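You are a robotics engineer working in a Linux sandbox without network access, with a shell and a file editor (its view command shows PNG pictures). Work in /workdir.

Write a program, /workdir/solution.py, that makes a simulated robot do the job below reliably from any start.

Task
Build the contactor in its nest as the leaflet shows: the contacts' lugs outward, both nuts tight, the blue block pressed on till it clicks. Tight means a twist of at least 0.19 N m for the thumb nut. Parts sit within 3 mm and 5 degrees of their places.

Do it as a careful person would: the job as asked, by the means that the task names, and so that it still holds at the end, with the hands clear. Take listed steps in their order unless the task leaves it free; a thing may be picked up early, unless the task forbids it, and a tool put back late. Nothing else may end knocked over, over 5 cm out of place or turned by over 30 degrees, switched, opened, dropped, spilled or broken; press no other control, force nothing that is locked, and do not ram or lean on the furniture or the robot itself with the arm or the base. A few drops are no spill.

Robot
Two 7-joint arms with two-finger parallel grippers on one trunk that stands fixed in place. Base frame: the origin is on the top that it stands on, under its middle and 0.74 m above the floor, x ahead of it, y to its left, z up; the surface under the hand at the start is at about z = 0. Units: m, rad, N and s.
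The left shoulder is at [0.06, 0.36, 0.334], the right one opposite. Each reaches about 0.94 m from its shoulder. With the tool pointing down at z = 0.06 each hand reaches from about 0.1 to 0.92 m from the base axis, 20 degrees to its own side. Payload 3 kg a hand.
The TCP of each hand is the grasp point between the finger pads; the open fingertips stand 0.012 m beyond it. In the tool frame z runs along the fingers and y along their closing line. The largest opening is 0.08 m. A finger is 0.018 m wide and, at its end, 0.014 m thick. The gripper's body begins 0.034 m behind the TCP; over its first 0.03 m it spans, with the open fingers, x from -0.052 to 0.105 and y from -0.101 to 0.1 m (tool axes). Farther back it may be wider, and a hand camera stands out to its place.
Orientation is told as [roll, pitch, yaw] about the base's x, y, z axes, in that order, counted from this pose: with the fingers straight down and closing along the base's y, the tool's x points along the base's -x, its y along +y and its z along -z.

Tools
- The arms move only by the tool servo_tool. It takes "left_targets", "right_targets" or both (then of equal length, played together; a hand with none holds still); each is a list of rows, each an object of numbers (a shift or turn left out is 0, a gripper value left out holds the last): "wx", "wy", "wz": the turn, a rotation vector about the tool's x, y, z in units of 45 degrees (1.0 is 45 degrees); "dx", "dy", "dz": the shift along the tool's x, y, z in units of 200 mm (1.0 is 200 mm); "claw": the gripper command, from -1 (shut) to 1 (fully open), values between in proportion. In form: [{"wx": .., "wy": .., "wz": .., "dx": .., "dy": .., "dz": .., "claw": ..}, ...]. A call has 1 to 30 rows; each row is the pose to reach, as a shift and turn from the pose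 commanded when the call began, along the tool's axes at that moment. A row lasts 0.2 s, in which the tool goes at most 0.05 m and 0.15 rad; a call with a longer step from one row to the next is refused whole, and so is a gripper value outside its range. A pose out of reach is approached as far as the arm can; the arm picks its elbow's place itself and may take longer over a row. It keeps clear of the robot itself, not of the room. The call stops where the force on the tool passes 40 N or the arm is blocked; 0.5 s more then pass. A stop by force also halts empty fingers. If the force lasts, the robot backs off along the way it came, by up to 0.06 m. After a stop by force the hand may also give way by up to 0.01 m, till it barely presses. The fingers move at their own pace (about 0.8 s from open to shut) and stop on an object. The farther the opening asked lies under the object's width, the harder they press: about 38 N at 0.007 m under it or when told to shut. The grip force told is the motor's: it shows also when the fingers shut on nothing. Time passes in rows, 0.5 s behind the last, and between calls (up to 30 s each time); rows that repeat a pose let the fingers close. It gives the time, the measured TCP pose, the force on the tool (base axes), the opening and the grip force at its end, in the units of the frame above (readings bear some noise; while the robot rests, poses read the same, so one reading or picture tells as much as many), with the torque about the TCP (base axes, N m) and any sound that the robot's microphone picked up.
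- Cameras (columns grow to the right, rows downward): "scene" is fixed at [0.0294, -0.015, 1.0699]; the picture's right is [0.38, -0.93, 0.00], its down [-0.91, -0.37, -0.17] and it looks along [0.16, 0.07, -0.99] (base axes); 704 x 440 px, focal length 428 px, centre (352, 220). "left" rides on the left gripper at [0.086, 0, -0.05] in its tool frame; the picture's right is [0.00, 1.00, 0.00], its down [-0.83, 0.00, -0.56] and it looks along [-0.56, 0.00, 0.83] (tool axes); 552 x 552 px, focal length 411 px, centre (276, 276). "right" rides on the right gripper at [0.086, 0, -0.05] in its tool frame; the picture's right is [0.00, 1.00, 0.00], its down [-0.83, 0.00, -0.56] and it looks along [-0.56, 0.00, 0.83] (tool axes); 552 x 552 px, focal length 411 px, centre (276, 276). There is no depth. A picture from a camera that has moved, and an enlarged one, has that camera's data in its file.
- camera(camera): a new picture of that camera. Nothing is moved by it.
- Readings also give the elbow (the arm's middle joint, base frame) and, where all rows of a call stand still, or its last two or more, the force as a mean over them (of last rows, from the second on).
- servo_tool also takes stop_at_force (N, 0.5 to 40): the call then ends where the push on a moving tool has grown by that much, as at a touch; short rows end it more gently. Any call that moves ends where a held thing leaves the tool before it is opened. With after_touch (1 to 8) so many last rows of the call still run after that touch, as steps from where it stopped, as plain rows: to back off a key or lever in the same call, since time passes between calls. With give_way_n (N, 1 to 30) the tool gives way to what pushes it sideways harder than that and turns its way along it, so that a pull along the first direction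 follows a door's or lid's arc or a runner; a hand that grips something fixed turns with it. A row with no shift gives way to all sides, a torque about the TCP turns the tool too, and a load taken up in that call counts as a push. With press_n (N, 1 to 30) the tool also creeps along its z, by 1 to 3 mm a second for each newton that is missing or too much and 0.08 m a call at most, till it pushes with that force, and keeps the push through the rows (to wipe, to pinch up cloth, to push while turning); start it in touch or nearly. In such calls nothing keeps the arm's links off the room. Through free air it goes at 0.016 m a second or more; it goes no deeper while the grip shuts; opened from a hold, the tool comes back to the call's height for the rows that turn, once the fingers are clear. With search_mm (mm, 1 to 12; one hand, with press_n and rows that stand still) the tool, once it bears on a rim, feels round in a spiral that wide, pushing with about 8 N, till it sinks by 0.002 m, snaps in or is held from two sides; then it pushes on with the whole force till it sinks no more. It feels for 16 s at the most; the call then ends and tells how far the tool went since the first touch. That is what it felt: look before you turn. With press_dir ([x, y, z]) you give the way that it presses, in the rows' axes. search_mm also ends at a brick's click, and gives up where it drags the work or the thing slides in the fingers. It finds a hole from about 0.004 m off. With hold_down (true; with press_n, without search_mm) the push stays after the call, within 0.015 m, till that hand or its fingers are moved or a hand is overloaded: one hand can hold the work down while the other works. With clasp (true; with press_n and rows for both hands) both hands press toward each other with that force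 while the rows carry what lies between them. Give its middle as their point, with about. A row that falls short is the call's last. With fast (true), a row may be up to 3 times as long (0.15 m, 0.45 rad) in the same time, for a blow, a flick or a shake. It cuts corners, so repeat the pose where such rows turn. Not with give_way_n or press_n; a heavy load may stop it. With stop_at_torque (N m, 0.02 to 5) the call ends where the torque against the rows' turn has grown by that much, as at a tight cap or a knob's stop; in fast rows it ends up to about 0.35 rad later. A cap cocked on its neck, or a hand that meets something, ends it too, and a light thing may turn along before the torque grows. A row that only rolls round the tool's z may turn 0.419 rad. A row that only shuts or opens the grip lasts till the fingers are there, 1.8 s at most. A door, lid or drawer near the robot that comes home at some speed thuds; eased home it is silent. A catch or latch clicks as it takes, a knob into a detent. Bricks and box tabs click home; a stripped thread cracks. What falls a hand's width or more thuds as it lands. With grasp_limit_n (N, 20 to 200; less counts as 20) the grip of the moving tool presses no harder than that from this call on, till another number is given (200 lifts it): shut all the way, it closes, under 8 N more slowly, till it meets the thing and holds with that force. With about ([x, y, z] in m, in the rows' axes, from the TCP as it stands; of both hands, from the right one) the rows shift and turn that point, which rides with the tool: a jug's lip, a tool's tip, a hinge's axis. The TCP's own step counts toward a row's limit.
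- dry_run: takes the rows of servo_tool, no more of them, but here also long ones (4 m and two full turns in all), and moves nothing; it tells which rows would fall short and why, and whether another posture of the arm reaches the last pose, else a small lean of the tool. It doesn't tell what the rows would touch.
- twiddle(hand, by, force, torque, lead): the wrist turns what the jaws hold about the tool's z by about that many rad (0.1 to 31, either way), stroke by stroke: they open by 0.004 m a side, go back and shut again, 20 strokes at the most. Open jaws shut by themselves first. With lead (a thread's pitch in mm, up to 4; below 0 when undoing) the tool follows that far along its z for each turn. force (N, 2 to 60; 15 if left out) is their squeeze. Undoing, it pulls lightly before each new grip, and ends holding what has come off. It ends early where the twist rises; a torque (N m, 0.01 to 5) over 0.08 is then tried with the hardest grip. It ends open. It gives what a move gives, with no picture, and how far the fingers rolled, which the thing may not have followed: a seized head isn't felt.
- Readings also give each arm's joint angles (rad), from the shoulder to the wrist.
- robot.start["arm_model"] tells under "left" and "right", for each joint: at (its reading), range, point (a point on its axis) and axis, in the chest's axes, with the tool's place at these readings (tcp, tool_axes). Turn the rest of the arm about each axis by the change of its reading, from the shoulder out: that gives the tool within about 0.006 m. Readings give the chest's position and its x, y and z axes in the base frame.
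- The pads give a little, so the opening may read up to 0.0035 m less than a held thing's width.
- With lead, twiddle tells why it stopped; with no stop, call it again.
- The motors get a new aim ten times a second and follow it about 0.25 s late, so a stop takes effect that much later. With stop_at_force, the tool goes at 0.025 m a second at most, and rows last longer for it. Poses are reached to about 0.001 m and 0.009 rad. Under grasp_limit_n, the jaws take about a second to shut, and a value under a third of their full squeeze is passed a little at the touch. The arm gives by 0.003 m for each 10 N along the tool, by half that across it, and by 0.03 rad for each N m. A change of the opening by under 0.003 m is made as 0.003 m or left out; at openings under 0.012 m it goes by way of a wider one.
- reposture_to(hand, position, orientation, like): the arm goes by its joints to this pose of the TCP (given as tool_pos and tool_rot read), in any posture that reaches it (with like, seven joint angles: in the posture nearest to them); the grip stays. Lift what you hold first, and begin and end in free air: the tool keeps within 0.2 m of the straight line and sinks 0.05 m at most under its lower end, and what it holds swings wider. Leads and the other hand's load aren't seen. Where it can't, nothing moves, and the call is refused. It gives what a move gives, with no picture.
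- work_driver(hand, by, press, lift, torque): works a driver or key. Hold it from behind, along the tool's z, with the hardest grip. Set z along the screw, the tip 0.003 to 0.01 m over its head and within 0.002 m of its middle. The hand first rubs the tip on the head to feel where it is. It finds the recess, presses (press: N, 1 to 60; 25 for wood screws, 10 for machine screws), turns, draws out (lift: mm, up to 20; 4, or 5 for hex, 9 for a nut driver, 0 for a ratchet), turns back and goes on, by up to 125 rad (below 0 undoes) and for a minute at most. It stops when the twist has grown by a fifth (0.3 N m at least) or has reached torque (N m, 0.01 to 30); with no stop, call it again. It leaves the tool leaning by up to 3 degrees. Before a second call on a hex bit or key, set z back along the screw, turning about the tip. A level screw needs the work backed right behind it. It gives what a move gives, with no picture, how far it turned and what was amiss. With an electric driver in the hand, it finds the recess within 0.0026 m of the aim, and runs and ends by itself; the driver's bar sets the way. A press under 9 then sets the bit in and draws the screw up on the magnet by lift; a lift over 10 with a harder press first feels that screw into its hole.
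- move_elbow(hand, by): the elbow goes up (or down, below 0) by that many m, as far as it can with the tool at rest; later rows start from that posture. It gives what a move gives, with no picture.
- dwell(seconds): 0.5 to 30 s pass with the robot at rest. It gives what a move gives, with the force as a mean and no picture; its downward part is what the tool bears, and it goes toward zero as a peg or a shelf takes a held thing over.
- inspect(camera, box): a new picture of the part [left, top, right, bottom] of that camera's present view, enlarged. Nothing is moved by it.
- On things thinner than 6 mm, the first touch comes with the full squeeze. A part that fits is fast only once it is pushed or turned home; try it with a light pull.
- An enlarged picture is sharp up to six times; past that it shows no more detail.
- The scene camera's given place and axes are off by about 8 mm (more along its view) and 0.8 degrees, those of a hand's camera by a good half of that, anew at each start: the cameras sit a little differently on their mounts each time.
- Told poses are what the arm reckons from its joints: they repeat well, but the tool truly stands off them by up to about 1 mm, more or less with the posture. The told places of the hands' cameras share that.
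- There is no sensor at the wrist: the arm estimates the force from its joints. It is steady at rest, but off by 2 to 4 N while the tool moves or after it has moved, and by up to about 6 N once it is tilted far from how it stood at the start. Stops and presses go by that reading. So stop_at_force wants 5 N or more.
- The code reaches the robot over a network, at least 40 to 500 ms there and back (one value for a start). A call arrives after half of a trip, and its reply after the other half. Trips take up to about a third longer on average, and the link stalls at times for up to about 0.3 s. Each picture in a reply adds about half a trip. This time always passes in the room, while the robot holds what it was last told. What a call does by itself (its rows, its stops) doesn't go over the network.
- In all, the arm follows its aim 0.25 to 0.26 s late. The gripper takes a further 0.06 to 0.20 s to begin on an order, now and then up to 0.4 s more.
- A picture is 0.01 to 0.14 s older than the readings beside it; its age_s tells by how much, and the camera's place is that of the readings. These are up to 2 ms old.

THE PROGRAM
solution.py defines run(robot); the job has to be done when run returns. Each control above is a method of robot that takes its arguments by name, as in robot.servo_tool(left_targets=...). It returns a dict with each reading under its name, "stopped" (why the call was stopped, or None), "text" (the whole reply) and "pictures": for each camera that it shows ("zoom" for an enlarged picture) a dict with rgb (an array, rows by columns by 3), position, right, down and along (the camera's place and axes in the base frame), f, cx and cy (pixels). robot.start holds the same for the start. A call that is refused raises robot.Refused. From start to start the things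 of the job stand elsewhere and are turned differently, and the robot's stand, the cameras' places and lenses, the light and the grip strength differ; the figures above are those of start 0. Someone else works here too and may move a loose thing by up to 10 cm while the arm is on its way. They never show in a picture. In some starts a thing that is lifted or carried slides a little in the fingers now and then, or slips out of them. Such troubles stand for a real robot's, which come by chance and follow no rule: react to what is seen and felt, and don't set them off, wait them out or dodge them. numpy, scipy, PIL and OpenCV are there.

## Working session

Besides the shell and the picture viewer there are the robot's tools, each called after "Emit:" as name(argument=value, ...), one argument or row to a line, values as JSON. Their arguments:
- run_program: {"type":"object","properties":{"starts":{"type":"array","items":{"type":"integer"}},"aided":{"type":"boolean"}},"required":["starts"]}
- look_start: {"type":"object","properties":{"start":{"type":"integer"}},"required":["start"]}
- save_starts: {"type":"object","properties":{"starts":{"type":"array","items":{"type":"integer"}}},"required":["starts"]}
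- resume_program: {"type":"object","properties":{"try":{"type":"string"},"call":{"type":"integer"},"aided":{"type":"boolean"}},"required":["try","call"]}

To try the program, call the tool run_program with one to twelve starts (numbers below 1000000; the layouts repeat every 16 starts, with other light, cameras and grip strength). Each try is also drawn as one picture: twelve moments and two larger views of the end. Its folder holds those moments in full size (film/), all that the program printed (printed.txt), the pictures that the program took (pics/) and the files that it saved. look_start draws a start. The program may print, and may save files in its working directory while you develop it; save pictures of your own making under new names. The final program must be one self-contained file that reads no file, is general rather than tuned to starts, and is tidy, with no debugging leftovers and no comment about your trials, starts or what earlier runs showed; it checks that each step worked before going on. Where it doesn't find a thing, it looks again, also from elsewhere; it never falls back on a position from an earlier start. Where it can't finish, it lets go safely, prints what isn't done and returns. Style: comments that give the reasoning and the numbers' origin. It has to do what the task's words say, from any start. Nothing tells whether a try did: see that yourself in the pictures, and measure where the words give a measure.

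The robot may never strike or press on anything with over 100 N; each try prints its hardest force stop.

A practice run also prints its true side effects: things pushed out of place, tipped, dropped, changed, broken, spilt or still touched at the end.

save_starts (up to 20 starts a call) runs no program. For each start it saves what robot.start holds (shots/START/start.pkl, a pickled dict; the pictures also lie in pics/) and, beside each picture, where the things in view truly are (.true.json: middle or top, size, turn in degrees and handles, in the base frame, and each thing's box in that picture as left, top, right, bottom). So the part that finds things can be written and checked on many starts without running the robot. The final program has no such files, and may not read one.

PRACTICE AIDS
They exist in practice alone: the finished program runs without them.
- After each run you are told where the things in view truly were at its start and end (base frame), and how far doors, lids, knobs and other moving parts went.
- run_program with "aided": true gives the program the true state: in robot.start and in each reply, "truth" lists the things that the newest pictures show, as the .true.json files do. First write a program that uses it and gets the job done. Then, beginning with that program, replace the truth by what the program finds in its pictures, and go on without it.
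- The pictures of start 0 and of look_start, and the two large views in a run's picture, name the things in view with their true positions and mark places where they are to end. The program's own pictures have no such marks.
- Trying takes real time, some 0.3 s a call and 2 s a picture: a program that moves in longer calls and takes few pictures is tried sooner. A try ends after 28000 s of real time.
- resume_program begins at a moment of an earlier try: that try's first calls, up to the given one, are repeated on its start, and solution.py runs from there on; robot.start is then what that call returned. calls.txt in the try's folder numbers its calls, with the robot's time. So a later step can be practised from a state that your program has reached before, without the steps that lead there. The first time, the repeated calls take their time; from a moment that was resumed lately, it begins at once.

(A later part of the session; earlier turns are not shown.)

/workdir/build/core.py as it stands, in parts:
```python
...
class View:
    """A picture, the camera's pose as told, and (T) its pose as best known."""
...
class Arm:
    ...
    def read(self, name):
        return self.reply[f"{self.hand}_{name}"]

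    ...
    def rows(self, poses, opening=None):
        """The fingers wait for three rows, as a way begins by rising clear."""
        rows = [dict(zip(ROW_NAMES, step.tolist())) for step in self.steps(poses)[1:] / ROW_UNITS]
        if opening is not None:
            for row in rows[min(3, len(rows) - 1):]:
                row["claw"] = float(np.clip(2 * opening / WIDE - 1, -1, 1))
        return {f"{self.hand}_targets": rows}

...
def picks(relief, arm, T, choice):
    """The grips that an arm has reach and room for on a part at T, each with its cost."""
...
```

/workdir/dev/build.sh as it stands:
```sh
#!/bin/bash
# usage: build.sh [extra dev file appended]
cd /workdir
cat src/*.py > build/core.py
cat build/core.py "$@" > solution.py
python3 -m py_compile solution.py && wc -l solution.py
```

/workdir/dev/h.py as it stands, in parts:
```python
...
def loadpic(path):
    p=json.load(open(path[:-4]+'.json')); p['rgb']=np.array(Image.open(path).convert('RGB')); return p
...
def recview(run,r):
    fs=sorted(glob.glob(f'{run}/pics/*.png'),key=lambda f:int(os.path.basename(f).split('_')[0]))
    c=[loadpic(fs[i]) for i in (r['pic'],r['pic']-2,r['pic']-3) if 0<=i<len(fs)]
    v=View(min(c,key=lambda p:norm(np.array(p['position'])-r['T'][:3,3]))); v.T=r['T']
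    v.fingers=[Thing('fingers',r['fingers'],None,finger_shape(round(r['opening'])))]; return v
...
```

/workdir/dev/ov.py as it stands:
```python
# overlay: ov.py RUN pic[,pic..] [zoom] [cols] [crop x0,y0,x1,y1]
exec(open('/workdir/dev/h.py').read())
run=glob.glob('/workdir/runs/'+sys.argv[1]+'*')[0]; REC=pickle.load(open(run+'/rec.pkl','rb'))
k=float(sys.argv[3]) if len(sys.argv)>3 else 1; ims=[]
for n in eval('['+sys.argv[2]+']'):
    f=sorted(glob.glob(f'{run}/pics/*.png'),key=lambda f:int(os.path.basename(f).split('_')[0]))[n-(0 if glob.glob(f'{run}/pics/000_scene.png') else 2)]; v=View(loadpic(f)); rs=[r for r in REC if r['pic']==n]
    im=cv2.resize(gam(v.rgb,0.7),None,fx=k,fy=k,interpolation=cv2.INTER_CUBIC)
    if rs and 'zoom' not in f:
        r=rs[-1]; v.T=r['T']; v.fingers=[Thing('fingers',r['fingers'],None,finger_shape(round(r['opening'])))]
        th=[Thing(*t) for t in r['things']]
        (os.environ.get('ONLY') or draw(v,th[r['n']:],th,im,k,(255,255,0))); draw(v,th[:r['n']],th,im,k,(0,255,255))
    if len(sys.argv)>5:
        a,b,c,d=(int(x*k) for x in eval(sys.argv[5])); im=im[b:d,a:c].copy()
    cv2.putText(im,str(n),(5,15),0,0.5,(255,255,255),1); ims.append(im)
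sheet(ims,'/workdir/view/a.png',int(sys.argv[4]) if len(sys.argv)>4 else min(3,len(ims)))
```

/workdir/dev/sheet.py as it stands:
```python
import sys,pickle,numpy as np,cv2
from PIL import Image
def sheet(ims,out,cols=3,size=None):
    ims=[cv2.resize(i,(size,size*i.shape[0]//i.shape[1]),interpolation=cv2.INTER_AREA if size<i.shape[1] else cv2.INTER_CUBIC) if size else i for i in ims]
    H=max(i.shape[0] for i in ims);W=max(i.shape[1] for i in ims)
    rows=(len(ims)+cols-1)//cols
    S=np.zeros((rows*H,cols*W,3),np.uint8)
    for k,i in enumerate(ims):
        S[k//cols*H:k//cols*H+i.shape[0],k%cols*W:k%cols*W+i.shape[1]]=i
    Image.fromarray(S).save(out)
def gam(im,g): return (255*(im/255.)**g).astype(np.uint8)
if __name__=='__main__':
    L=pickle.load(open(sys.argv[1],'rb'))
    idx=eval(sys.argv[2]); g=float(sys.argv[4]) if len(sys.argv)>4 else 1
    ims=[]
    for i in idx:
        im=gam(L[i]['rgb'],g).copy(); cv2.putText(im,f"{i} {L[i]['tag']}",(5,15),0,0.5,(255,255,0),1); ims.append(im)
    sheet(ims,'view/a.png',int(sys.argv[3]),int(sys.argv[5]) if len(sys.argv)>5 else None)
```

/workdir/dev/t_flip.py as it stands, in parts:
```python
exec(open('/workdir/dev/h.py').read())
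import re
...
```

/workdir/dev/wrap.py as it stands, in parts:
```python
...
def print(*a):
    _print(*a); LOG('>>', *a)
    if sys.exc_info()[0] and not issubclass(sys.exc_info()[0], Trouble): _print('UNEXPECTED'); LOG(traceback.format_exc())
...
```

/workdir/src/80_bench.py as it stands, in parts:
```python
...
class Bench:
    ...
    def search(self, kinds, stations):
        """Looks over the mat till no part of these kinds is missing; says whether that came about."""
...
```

```bash
cd /workdir; sed -n '/ 582 PICK/,/ 700 /p' runs/060_start151/dev.log | grep "held\|PICK\|SITS\|left" | cut -c1-150 | head -50; grep -n "def bridge_model" -A16 src/20_models.py; grep -n "def carrier_model" -A14 src/20_models.py;  grep -n "def finger_model" -A16 src/20_models.py
```

```text
 582 PICK bridge right (457,-134,-0) 128d w 15.8 hand (447,-142,17) -142d -> (0,0,83) 0d drop 0.006500000000000001 rest 0 0
 596    held -0.5 -0.8 -0.8 -0.2 -0.1 -0.3 sup 0.78 open 14.9 pic 177
 598    held -0.4 -0.8 -0.7 -0.2 -0.0 -0.3 sup 0.82 open 14.9 pic 178
 600    held -0.4 -0.8 -0.7 -0.2 0.0 -0.2 sup 0.81 open 14.9 pic 179
 602    held -0.4 -0.8 -0.7 -0.2 0.2 -0.2 sup 0.85 open 14.9 pic 180
 602    left 10.2
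 604    held -0.4 -0.8 -0.7 -0.2 0.1 -0.2 sup 0.83 open 14.9 pic 181
 606    held -0.3 -0.8 -0.7 -0.3 0.2 -0.2 sup 0.83 open 14.9 pic 182
 606    left 10.2
 608    held -0.4 -0.8 -0.7 -0.3 0.1 -0.2 sup 0.81 open 14.9 pic 183
 610    held -0.4 -0.8 -0.7 -0.3 0.2 -0.1 sup 0.82 open 14.9 pic 184
 610    left 10.1
 612    held -0.4 -0.8 -0.6 -0.3 0.1 -0.2 sup 0.78 open 14.9 pic 185
 614    held -0.3 -0.8 -0.7 -0.3 0.1 -0.2 sup 0.83 open 14.9 pic 186
 614    left 10.2
 616    held -0.3 -0.8 -0.7 -0.3 0.1 -0.2 sup 0.84 open 14.9 pic 187
 618    held -0.4 -0.8 -0.7 -0.3 0.2 -0.2 sup 0.82 open 14.9 pic 188
 618    left 9.8
 620    held -0.4 -0.8 -0.7 -0.3 0.1 -0.2 sup 0.81 open 14.9 pic 189
 622    held -0.4 -0.8 -0.7 -0.3 0.1 -0.2 sup 0.79 open 14.9 pic 190
 622    left 10.2
 628    held -0.4 -0.8 -0.7 -0.2 0.1 -0.2 sup 0.76 open 14.9 pic 191
 636 PICK bridge right (179,-0,0) 120d w 15.8 hand (179,-0,18) -150d -> MAT (160,-20,0) 150d drop None rest 0 0
 649    held -1.8 -0.9 -0.7 0.4 0.1 -0.5 sup 0.73 open 14.9 pic 195
 656 PICK bridge right (160,-21,0) 151d w 45.8 hand (160,-21,17) -29d -> (0,0,83) -0d drop 0.0025 rest 0 0
 667    held -0.7 -0.5 -0.1 -0.2 -0.1 -0.0 sup 0.74 open 45.3 pic 199
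 669    held -0.7 -0.5 0.0 -0.2 -0.1 -0.0 sup 0.68 open 45.3 pic 200
 671    held -0.5 -0.5 0.1 -0.2 -0.0 -0.1 sup 0.75 open 45.3 pic 201
 673    held -0.7 -0.5 -0.0 -0.2 -0.3 -0.1 sup 0.81 open 45.3 pic 202
 675    held -0.7 -0.5 0.1 -0.2 -0.1 -0.1 sup 0.73 open 45.3 pic 203
 675    left 3.1
 678    SITS bridge -0.8 0.3 0.3 -0.1 -1.6 0.1 sup 0.69 0.50 0.47 0.44 0.51 pic 204
 683 PICK chute left (480,261,0) 90d w 49.9 hand (480,261,34) 90d -> (0,0,76) 0d drop 0.0 rest 0 0
 697    held 0.2 0.3 0.2 -0.1 0.1 -0.1 sup 0.93 open 49.6 pic 208
 699    held 0.2 0.3 0.2 -0.1 0.1 -0.1 sup 0.90 open 49.6 pic 209
 701    held 0.2 0.3 0.2 -0.1 0.1 -0.1 sup 0.93 open 49.6 pic 210
 703    [servo_tool stopped: stopped in row 1 (left hand): the force on the tool changed by as much as was asked; the c]
 704    held 0.3 0.3 0.3 -0.1 0.1 -0.0 sup 0.94 open 49.6 pic 211
 704    left 0.6
 707    SITS chute -0.3 0.1 0.6 0.2 -0.0 -0.2 sup 0.86 0.84 0.51 0.49 0.33 pic 212
 708 PICK nut left (393,-76,0) -0d w 24.4 hand (393,-76,18) 80d -> (-58,-0,108) -100d drop 0.0 rest 0 0
 719    held -0.4 0.2 0.9 0.4 -0.4 -0.0 sup 0.98 open 23.2 pic 215
 721    held -0.4 0.2 0.9 0.4 -0.4 -0.0 sup 0.98 open 23.2 pic 216
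 723    held -0.5 0.2 0.9 0.4 -0.4 -0.0 sup 0.97 open 23.2 pic 217
 724    [servo_tool stopped: stopped in row 9 (left hand): the force on the tool changed by as much as was asked; the c]
 725    held -0.5 0.2 0.8 0.4 -0.5 -0.0 sup 0.99 open 23.2 pic 218
 725    left 4.7
 727    SITS nut 0.1 -0.4 2.9 0.1 0.3 0.0 sup 0.54 0.84 0.88 0.89 0.88 0.60 0.28 pic 219
 730    SITS nut 0.3 -0.3 2.1 0.2 0.0 -0.0 sup 0.89 0.95 0.96 0.95 0.89 0.28 0.24 pic 220
 733    SITS nut 1.3 -1.3 1.2 -0.3 -0.2 -0.0 sup 0.79 0.82 0.83 0.28 0.27 0.20 0.20 pic 221
159:def bridge_model():
160-    return ([box(s * 5.5, 0, 4.8, 45.8, 0, 2.9) for s in BOTH] + [box(0, s * 15.3, 6.2, 15.2, 0, 2.9) for s in BOTH]
161-            + [box(s * 7.03, 0, 1.74, 45.8, 2.9, 10.9) for s in BOTH])
162-
163-
164-def chute_model():
165-    pieces = [box(0, 0, 132, 49.9, 26.2, 31.9), box(0, 0, 22, 12, 31.9, 38.5)]
166-    for s in BOTH:
167-        pieces += [box(s * 56.55, 0, 18.9, 49.9, 0, 26.2), box(s * 15, 0, 2.9, 49.8, 7, 26.2),
168-                   hoop(s * 58, 0, 6.4, 31.9)]
169-    return pieces
170-
171-
172-def nut_model():
173-    body = prism(circle(0, 0, 24.4, 4, 16), circle(0, 0, 24.4, 14, 16))
174-    return [{**rod(0, 0, 24.4, 4, 14), "planes": body["planes"], "corners": body["corners"]}, rod(0, 0, 12, 0, 4),
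175-            hoop(0, 0, 24.4, 4), hoop(0, 0, 24.4, 14), hoop(0, 0, 5.6, 14)]
137:def carrier_model():
138-    pieces = [box(0, 0, 81.8, 19.6, 0, 7), box(0, 0, 100, 19.9, 7, 12.2)]
139-    for x in (-30, 0, 30):
140-        pieces += [box(x, 0, 13.8, 17.8, 12.2, 28.4), box(x, 0, 5, 13.9, 28.4, 37.5),
141-                   box(x, 0, 5, 13.9, 37.5, 39.9, (3.1, 12))]
142-    return pieces
143-
144-
145-def rail_model():
146-    pieces = [box(0, 0, 131.9, 25.9, 0, 9.9)]
147-    for s in BOTH:
148-        pieces += [hoop(s * 58, 0, 6.1, 9.9), box(s * 15, 0, 6.3, 25.6, 9.9, 13.9),
149-                   box(s * 43.1, 0, 2.5, 25.6, 9.9, 13.9)]
150-    return pieces + [piece for x in (-30, 0, 30) for piece in pin(x, 0, 9.9, 22)]
151-
208:def finger_model(opening, extra=0.0):
209-    """Both fingers in the hand's frame: origin at the TCP, z up the hand, x toward the camera."""
210-    def rim(side, width, thickness, z):
211-        near, far = opening / 2, opening / 2 + thickness + extra
212-        ends = (near, far, far, near) if side > 0 else (-far, -near, -near, -far)
213-        return [(i * (width / 2 + extra), y, z) for i, y in zip((1, 1, -1, -1), ends)]
214-    return [prism(rim(s, *low), rim(s, *high)) for s in BOTH
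215-            for low, high in (((18, 14.5, -12), (22, 26, 21)), ((22, 26, 21), (22, 26, 34)))]
216-
217-
218-def palm_model():
219-    """The gripper's body, its cable box, and the camera with its bracket."""
220-    return [box(0, 0, 40, 200, 34, 50, (54, 204)), box(0, 0, 54, 204, 50, 105), box(-41, 0, 22, 28, 44, 83),
221-            box(44, 0, 34, 20, 76, 100), box(70, 0, 18, 20, 68, 90), box(93, 0, 30, 28, 49, 84)]
222-
223-
224-def flange_points(diameter, z0, z1, spacing):
```

```bash
cd /workdir; python3 dev/ov.py 060_start151 177,179,180,182 1.3 2
```

```text
(no output)
```

View /workdir/view/a.png

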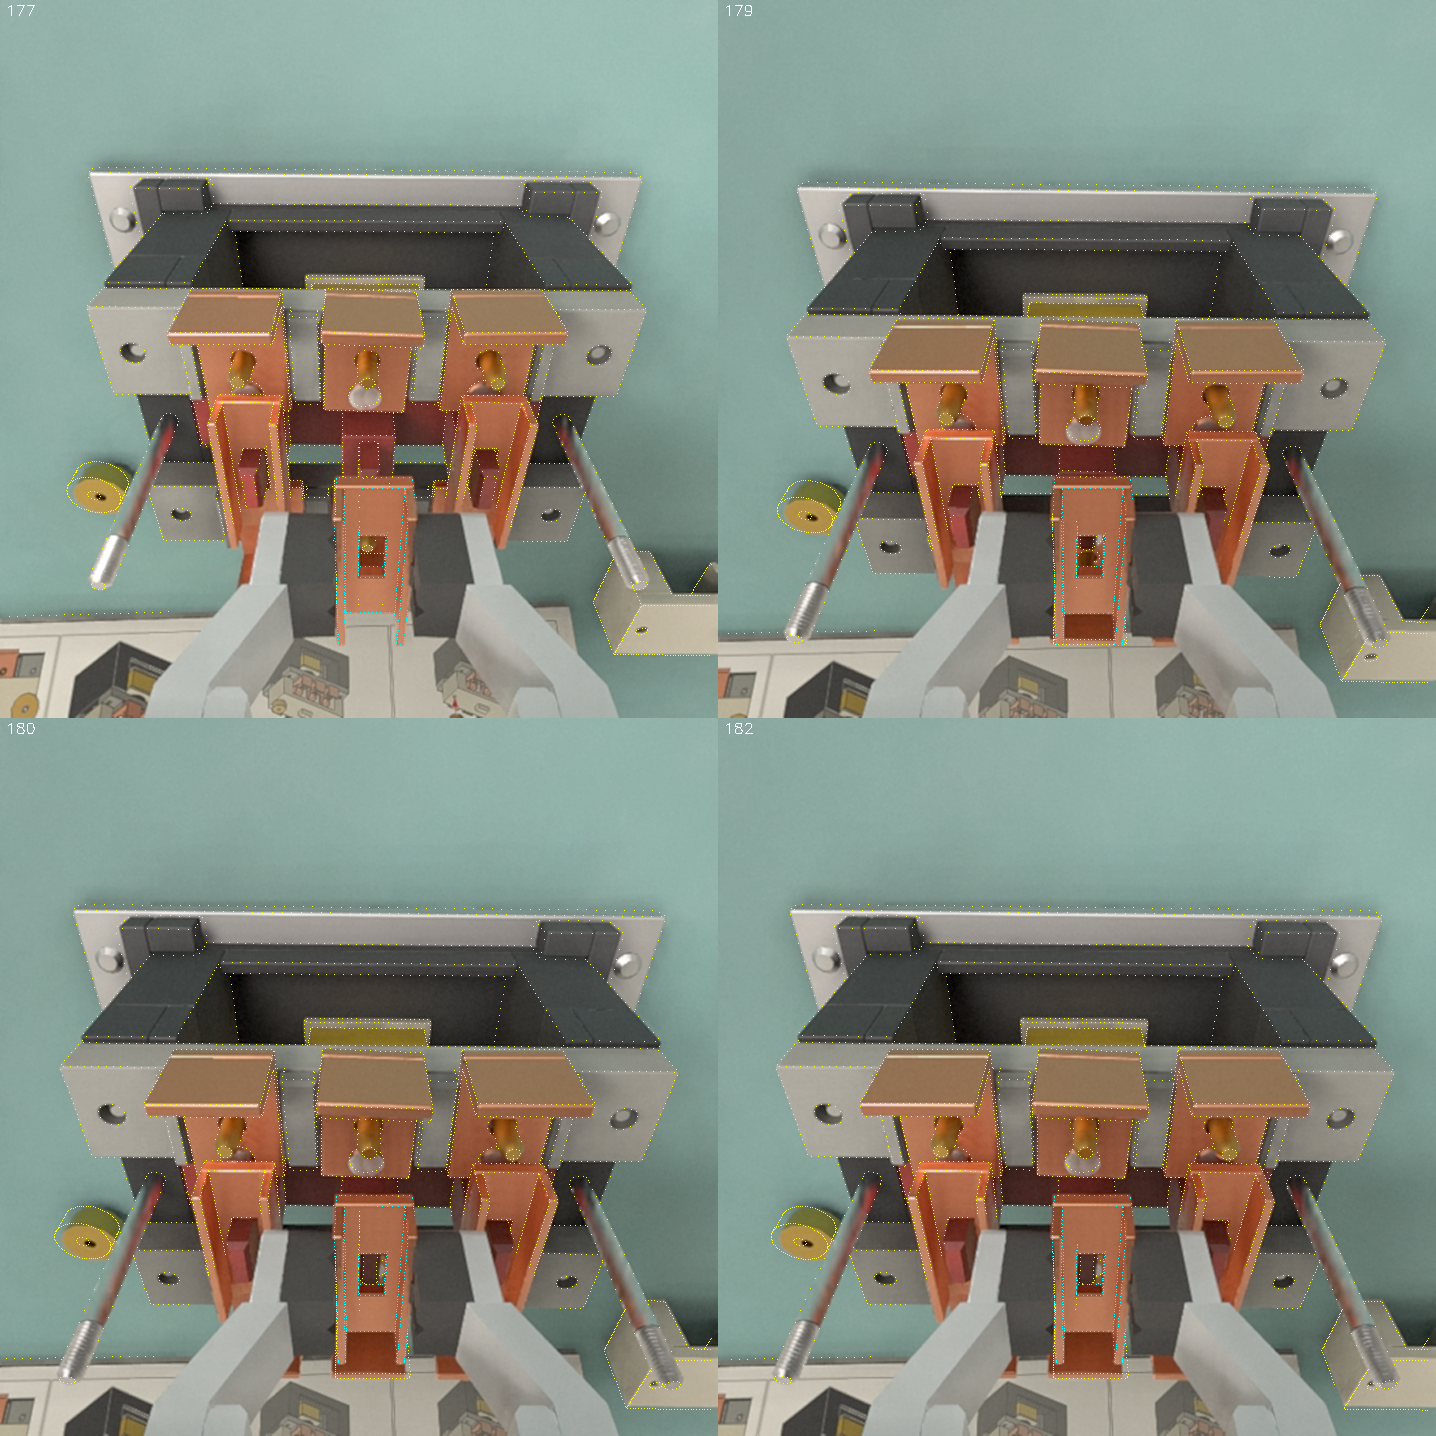

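```bash
cd /workdir; cat > /tmp/raw.py <<'E'
exec(open('/workdir/dev/h.py').read())
run='/workdir/runs/060_start151'
fs=sorted(glob.glob(f'{run}/pics/*.png'),key=lambda f:int(os.path.basename(f).split('_')[0]))
ims=[]
for n in (178,179,180,181,182,184,186,188):
    f=fs[n-(0 if glob.glob(f'{run}/pics/000_scene.png') else 2)]; p=loadpic(f)
    im=cv2.resize(gam(View(p).rgb,0.6)[320:500,230:340],None,fx=3.4,fy=3.4,interpolation=cv2.INTER_CUBIC); cv2.putText(im,str(n),(5,15),0,0.5,(255,255,255),1); ims.append(im)
sheet(ims,'/workdir/view/a.png',4)
E
python3 /tmp/raw.py; grep "SITS carrier\|gauge" runs/060_start151/dev.log | cut -c1-200
```

```text
  46 gauge right -2.7 -0.1 -11.6 -0.1 0.2 -0.1 frame 299.5 48.6 -0.2 0.0 0.0 89.7 nest 0.0 0.0 -0.0 -0.0 0.0 -0.1
  64 gauge left 0.5 -3.3 -4.2 -0.2 0.5 0.4 frame 300.9 49.9 -0.2 0.0 0.0 90.1 nest -0.0 0.1 -0.0 0.0 0.0 0.0
 302    SITS carrier -0.6 0.4 0.5 0.2 0.1 -0.2 sup 0.67 0.61 0.54 0.48 0.41 pic 90
```

View /workdir/view/a.png

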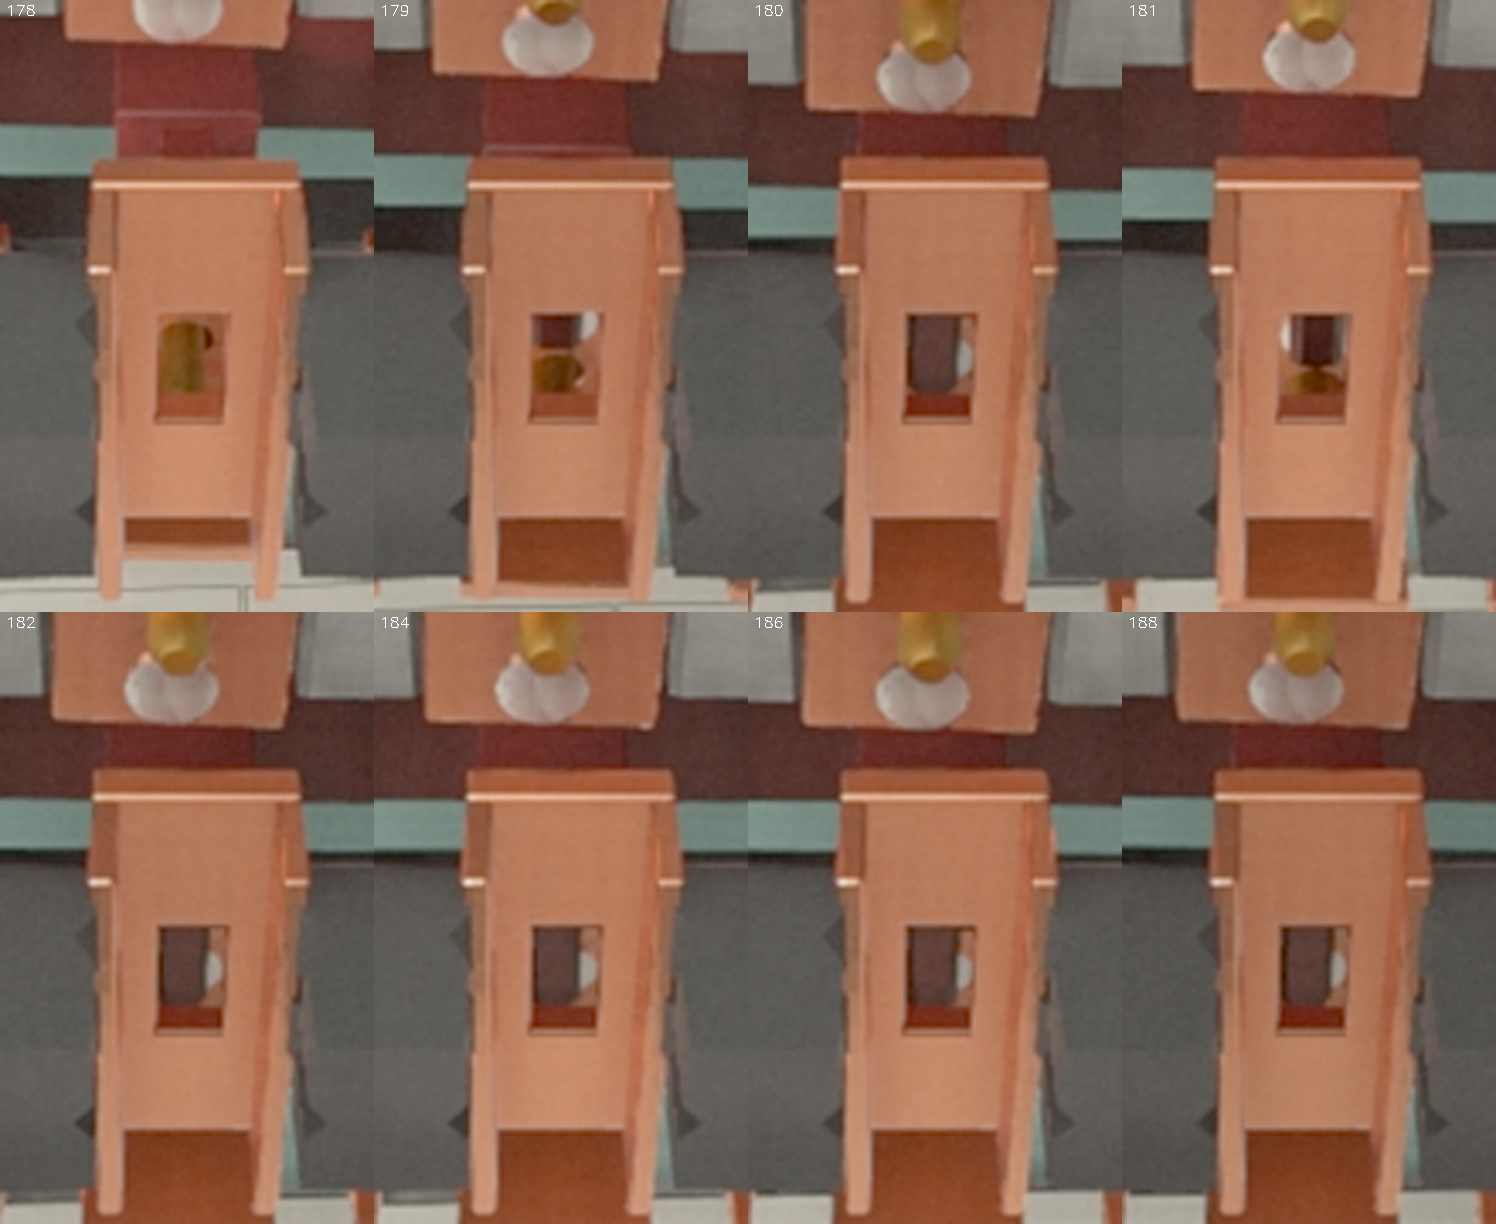

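```bash
cd /workdir; cat > /tmp/tries.py <<'E'
import glob,re,collections,numpy as np
C=collections.defaultdict(collections.Counter); rows=[]
for f in sorted(glob.glob('runs/0[3-6]*/dev.log')):
    L=open(f).read().splitlines()
    if not any('stock' in l for l in L): continue
    cur=None; picks=[]
    for l in L:
        if 'PICK' in l:
            t=l.split(); cur=dict(run=f[5:17],kind=t[2],hand=t[3],w=re.search(r' w (\S+)',l)[1],line=l,tries=[],offs=[],end=''); picks.append(cur)
        elif cur and re.search(r'\d+\s+off ',l): cur['offs'].append([float(x) for x in l.split()[2:5]])
        elif cur and re.search(r'\d+\s+left [-\d]',l): cur['tries'].append((float(l.split()[-1]),list(cur['offs']))); cur['offs']=[]
        elif cur and 'Setback' in l: cur['end']+=l.split('Setback:')[1][:40]
    for p in picks:
        if p['tries']:
            key=p['kind']+(' '+p['w'] if p['kind']=='bridge' else '')
            C[key]['fail' if 'stops' in p['end'] else len(p['tries'])]+=1
            if len(p['tries'])>2: rows.append(p)
for k,c in C.items(): print(k,dict(c))
for p in rows: print(p['run'],p['kind'],p['hand'],p['w'],re.search(r'-> (\S+)',p['line'])[1],p['end'],' | '.join('%.0f: %.1f,%.1f'%(l,*o[-1][:2]) for l,o in p['tries']))
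E
python3 /tmp/tries.py | cut -c1-220
```

```text
coil {1: 89, 2: 1, 4: 1}
spring {1: 81, 4: 5, 'fail': 1, 3: 2}
carrier {1: 76, 2: 9, 4: 1}
rail {1: 172, 2: 1}
contact {1: 509, 2: 2, 4: 1, 3: 1}
bridge 45.8 {1: 228, 2: 6, 3: 2, 4: 4, 'fail': 2}
chute {4: 5, 3: 1, 1: 71, 2: 4, 'fail': 2}
nut {1: 154, 2: 4, 4: 2, 3: 2, 'fail': 1}
block {1: 68, 2: 11}
bridge 15.8 {1: 9, 'fail': 2}
030_start17/ chute right 49.9 (-0,0,76)  32: 0.3,-0.3 | 43: 0.7,-0.3 | 33: -0.6,0.1 | 1: 0.6,-0.2
030_start19/ chute right 49.9 (0,0,76)  33: 0.7,0.2 | 33: 0.6,0.1 | 0: -0.1,0.7
032_start26/ spring right 31.6 (0,0,40)  6: 0.7,-0.9 | 4: -0.5,0.4 | 6: 1.3,-1.1 | -0: -0.0,0.6
032_start37/ spring left 31.6 (0,0,40)  5: 0.3,0.2 | 5: 0.5,-0.1 | 5: -0.4,0.9 | -1: -0.4,-1.3
032_start37/ nut left 24.4 (-58,-0,108)  11: 0.4,0.4 | 11: 0.6,0.1 | 11: 0.6,0.1 | 4: -1.0,-0.7
033_start10/ spring right 31.6 (0,0,40)  the spring stops 6 mm over its seat 5: -0.3,-0.1 | 6: 0.8,-0.0 | 5: 0.7,-0.4 | 6: -0.0,1.3
033_start11/ nut left 24.4 (-58,-0,108)  11: 0.5,0.5 | 10: -0.4,0.0 | 11: 1.0,1.0 | 4: -0.7,-0.7
033_start6/d spring left 31.6 (0,-0,40)  5: 0.5,0.3 | 5: 0.7,0.6 | 5: -1.3,-0.2 | -1: 2.4,0.8
033_start6/d contact right 2.9 (30,-30,76)  11: -0.6,0.1 | 11: 0.3,0.1 | 11: -1.1,-0.1 | 2: 1.1,0.1
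033_start6/d bridge left 45.8 (-30,0,83)  4: -0.8,-0.0 | 12: -0.1,0.2 | 4: -0.7,-0.1
034_start33/ spring right 31.6 (-0,0,40)  4: 0.0,-0.1 | 4: 0.5,0.1 | 5: 1.6,-0.5 | 1: -0.3,0.4
034_start33/ bridge right 45.8 (0,-0,83)  10: -0.2,-0.3 | 10: -0.1,-0.6 | 10: -0.6,0.2 | 2: 1.5,-0.2
034_start35/ chute right 49.9 (0,-0,76)  33: 0.6,-0.1 | 33: 0.6,0.3 | 33: 0.7,0.2 | 1: 0.1,0.1
034_start39/ bridge left 45.8 (-30,0,83)  9: -0.9,-0.7 | 8: -0.7,0.2 | 12: 1.1,0.3 | 3: -0.9,0.3
034_start46/ spring right 31.6 (0,0,40)  4: 0.5,1.5 | 4: 0.6,-0.1 | 6: 0.1,-0.7 | -0: -0.3,1.2
034_start53/ chute left 49.9 (0,0,76)  the chute stops 33 mm over its seat 32: 0.1,-0.6 | 30: 0.5,-0.4 | 33: 0.8,0.2 | 33: -1.0,0.5
038_start41/ chute left 49.9 (0,0,76)  the chute stops 32 mm over its seat 33: -0.6,0.4 | 33: -0.7,-0.5 | 33: -0.6,0.0 | 33: 0.9,-0.3 | 44: -0.7,-1.0 | 32: 0.7,0.8
038_start41/ chute left 49.9 (0,0,76)  34: 0.6,-0.2 | 33: 0.0,0.7 | 43: 0.6,0.0 | 1: 0.5,-0.0
038_start42/ chute right 49.9 (0,0,76)  33: 0.1,0.8 | 33: -0.2,0.8 | 44: 1.4,-1.0 | 1: -0.7,0.4
038_start43/ chute left 49.9 (0,-0,76)  32: -0.1,0.9 | 33: -0.7,-0.6 | 43: -0.9,-0.8 | 1: 0.4,0.4
038_start47/ nut left 24.4 (-58,-0,108)  11: 0.1,0.3 | 11: 0.1,0.3 | 4: -1.1,-0.9
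038_start60/ bridge right 45.8 (30,0,83)  12: -0.7,0.0 | 8: 1.0,-0.3 | 1: 1.3,-0.3
038_start60/ nut right 24.4 (-58,0,108)  the nut stops 11 mm over its seat 10: -1.0,0.6 | 11: 0.2,0.7 | 10: -0.9,0.7 | 11: 0.3,-0.1 | 11: -0.7,-0.6 | 11: 0.3,0.5
038_start60/ nut right 24.4 (58,0,108)  10: -0.5,0.1 | 10: -0.5,0.4 | 4: -2.3,0.3
041_start49/ carrier right 17.8 (0,-0,54)  5: -0.4,0.3 | 5: -0.4,0.2 | 6: -2.2,0.5 | -0: 0.4,-0.0
043_start71/ bridge right 15.8 (-0,0,83)  the bridge stops 10 mm over its seat 10: -0.5,-0.9 | 10: 0.3,-0.1 | 10: 0.4,-1.2 | 10: 0.3,0.7 | 10: 0.5,-0.5 | 10: -0.6,-0.5
043_start71/ bridge right 45.8 (0,0,83)  the bridge stops 8 mm over its seat 10: 0.5,0.4 | 10: 0.9,0.4 | 10: 0.9,0.4 | 9: -0.9,-0.7 | 8: 1.1,0.4 | 8: 0.9,-1.3
051_start117 bridge left 45.8 (0,0,83)  the bridge stops 12 mm over its seat 5: 2.8,-1.4 | 13: -0.3,0.6 | 13: -1.5,-0.4 | 13: 0.5,0.0 | 13: -1.0,-0.9 | 12: -1.4,0.8
051_start124 contact left 2.9 (30,-30,76)  10: 0.1,-0.1 | 11: -0.2,0.1 | 2: -1.9,0.2
058_start129 bridge left 45.8 (-0,0,83)  13: 0.7,0.7 | 13: 0.4,0.5 | 12: 0.9,0.6 | 2: -0.6,0.2
058_start138 bridge right 45.8 (30,0,83)  12: 1.4,-0.2 | 12: 1.4,-0.2 | 12: 1.4,0.0 | 2: -1.2,-0.8
060_start135 spring right 31.6 (-0,-0,40)  2: 1.0,2.9 | 4: -0.2,-0.1 | -1: 0.3,1.7
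060_start142 spring right 31.6 (-0,0,40)  4: -0.5,0.5 | 4: -0.2,0.5 | -0: -0.7,0.8
060_start151 coil right 42 (0,0,12)  33: 0.5,0.6 | 33: 0.6,0.6 | 34: -0.4,1.4 | -0: -0.6,0.0
060_start151 bridge right 15.8 (0,0,83)  the bridge stops 10 mm over its seat 10: 0.5,-0.3 | 10: 0.8,-0.3 | 10: 1.0,-0.5 | 10: 0.6,0.3 | 10: 0.6,-0.9 | 10: 0.3,-0.3
```

```bash
cd /workdir; dev/build.sh; awk 'length>120' solution.py; python3 -m py_compile solution.py && echo ok; python3 -m pyflakes solution.py 2>&1 | head; grep -n -i "pickle\|open(\|truth\|DEV\b\|debug\|trial run\|start [0-9]\|earlier run" solution.py; md5sum solution.py; cp solution.py /tmp/solution_final4.py; rm -rf /tmp/src_061; cp -r src /tmp/src_061; sed -n 1,50p solution.py; diff /tmp/solution_final3.py solution.py | grep '^>' | cut -c1-130 | head -90
```

```text
2509 solution.py
ok
python3.13: No module named pyflakes
72194233b618388463cdee9e36a75c93  solution.py
"""Builds the contactor in its nest, in the leaflet's order.

The hand cameras do all the looking.  Every thing has a small solid model, and
the model's edges are fitted to the pictures: to find a part on the mat, to see
how it lies in the fingers, to see where its seat is, and to check that it sits.
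Parts that cannot be taken straight to their seat (too near an arm's foot, the
leaflet or the frame, or too far off) are first fetched to a free spot.

Poses are 4 x 4 matrices in metres.  Models and grips are written in millimetres.
"""
import itertools
from collections import Counter, namedtuple
from contextlib import suppress
from functools import cached_property, lru_cache

import cv2
import numpy as np
from scipy.optimize import least_squares
from scipy.spatial.transform import Rotation

MM = 0.001
DEG = np.pi / 180
BOTH = (-1, 1)
inv = np.linalg.inv
norm = np.linalg.norm


class Trouble(Exception):
    """A step did not work; the text says what was seen or felt."""


class OutOfReach(Trouble):
    """An arm has stopped short of its aim, in free air."""


class DeadEnd(Trouble):
    """A step did not work, and cannot be begun anew."""


# A picture that shows next to nothing may also make a fit break down; that is one more reason to look again.
SETBACKS = (Trouble, ValueError, cv2.error)


def attempt(action, *arguments):
    """Says whether an action went through.  A setback is reported; a dead end is passed on."""
    try:
        action(*arguments)
    except DeadEnd:
        raise
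    except SETBACKS as trouble:
>     # Which way up it lies, and which way round if fallen, is decided by merit, among poses that rate nearly as well.
>               if less > 0.8 * rating and thing.kind == best.kind and (thing.rest() or best.rest())]
> def far_edge(view):
>     """How far ahead the mat reaches."""
>     _, labels, stats, _ = cv2.connectedComponentsWithStats(cv2.morphologyEx(1 - view.solid, cv2.MORPH_OPEN, disc(4)))
>     mat = labels == 1 + np.argmax(stats[1:, cv2.CC_STAT_AREA])
>     return np.percentile(view.ground(np.argwhere(mat)[:, ::-1])[:, 0], 99.9)
> 
> 
>         self.bound = np.inf             # how far ahead it may come; a wall stands just behind the bench
>     def creep(self, waypoints):
>         """Moves slowly, where the hand comes close to things; a bump ends the move."""
>         self.move(waypoints, stride=0.01, stop_at_force=2 * TOUCH)
> 
>         self.aim, self.parked = self.told(), not self.reply["stopped"]
>         if not self.parked:
>             raise Trouble(f"the {self.hand} arm stopped on its way home: {self.reply['stopped']}")
>     def off_wall(self, poses):
>         """For each pose, how far the hand and the wrist keep within the bound.
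> 
>         The wrist's housings are 60 mm in radius; the last one is 0.25 m up the hand.
>         """
>         housings = np.vstack([self.undersides(poses)[..., 0], poses[:, 0] @ (0, 0, 0.25, 1)]).max(0) + 0.06
>         return self.bound - np.maximum(housings, (poses[:, 0, :3] @ BULK.T).max(1) + poses[:, 0, 3])
> 
>         if self.gap(arm.undersides(T[None]), 45) < 0 or arm.off_wall(T[None])[0] < 0:
>             poses = np.array([start, *way])
>             strains, rooms, walls = arm.strain(poses), off_pillars(poses, hand), arm.off_wall(poses)
>             clear = rooms.min() >= min(0.005, *(rooms[[0, -1]] - 0.005)) and walls.min() >= min(0, walls[0]) - 0.005
>             if safe < 0.5 and clear:
> def pinched(hand, points, half=10, depth=-1):
>     """The middle and the width of those points that lie between the pads, all in mm.
> 
>     They count within half of the pads' middle line, and from depth behind the tips.
>     """
>     x, y, z = carry(inv(hand), points).T / MM
>     y = y[(abs(x) < half) & (z > depth - 12) & (z < (6 if depth > 0 else 34))]
>     return ((y.min() + y.max()) / 2, np.ptp(y)) if len(y) else (0, 0)
> 
> 
>         T = inv(rest.T) @ heading @ pinching(lean, max(2.5, rest.point[2] - 8))[0]
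>         covered = pinched(T, SHAPES[kind].points, 8, 1)[1] > rest.width - 3     # by more than the pads' very edge
>         if covered and (after - lean) * (heading[:3, 1] @ rest.axis) < 0:
>     # The jaws may shut somewhat askew; less so on a long part, whose far end then swings round.
>     skews, found = span(1, (20 if norm(SHAPES[kind].high - SHAPES[kind].low) < 0.07 else 11) * DEG), []
>     for line, skew in itertools.product(np.array([*ring, (0, 0, 1), (0, 0, -1)]) @ axes.T, skews):
>         for lean, tips, x in itertools.product(LEANS, heights, span(5, length / 10)):
>         self.vanished = {}      # by kind, where a part was last seen before it went missing
>             arm, T = self.arms[int(y < 0)], viewpoint((x, y, 0), np.pi, height, DOWN)
>             if self.travel(arm, flat(min(0.0, arm.off_wall(T[None])[0])) @ T, opening=WIDE):
>         """Finds the bench's edge, the frame and the leaflet, gauges the cameras on the frame, and finds the parts."""
>         edge = max(far_edge(arm.look()) for arm in self.arms)
>         for arm in self.arms:
>             arm.bound = edge
>         around, sure, gone, doubted = [*self.fixed, *held], [], [], []
>         # A steel face may mirror the mat, so it neither fills its own silhouette nor shows that it hides another.
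>         signs = evidence(view, around) * (1 - silhouette(view, held))
>             fitting = colour > 0.5 and sureness > 0.4
>             if fitting and filled > 0.75:
>                 gone.append(part)
>                 if likeness(view, part, signs)[0] > (-0.4 if fitting else 0.2):
>         self.vanished.update({part.kind: part.middle() for part in gone if part.kind in self.missing()})
>             if not arm.parked:      # from far enough to show the neighbours too, which may have been moved
>                 self.note(self.look_from(arm, round_about(nooks[0], yaw_of(arm.aim), 0.24)) or arm.look())
>     """Where the hand first holds a part over its target; on the mat, higher than any loose part (39 mm)."""
>     return raised(plan.target @ plan.grip.T, (45 if plan.drop is None else STEP_OF[plan.part.kind].clear) * MM)
>         return first(fetch(other) for arm, grip, blockers in cheapest(rated, 100)
>             arm.creep([raised(goal, max(0.0, part.top() + 0.018 - hand[2, 3]))])
>             arm.creep([*across, raised(goal, height)])
>         vanished, self.vanished = self.vanished, {}
>         for kind, place in vanished.items():
>             if kind in self.missing():      # wherever it is now, no hand must come down on it
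>                 self.find_again(kind, place)
```

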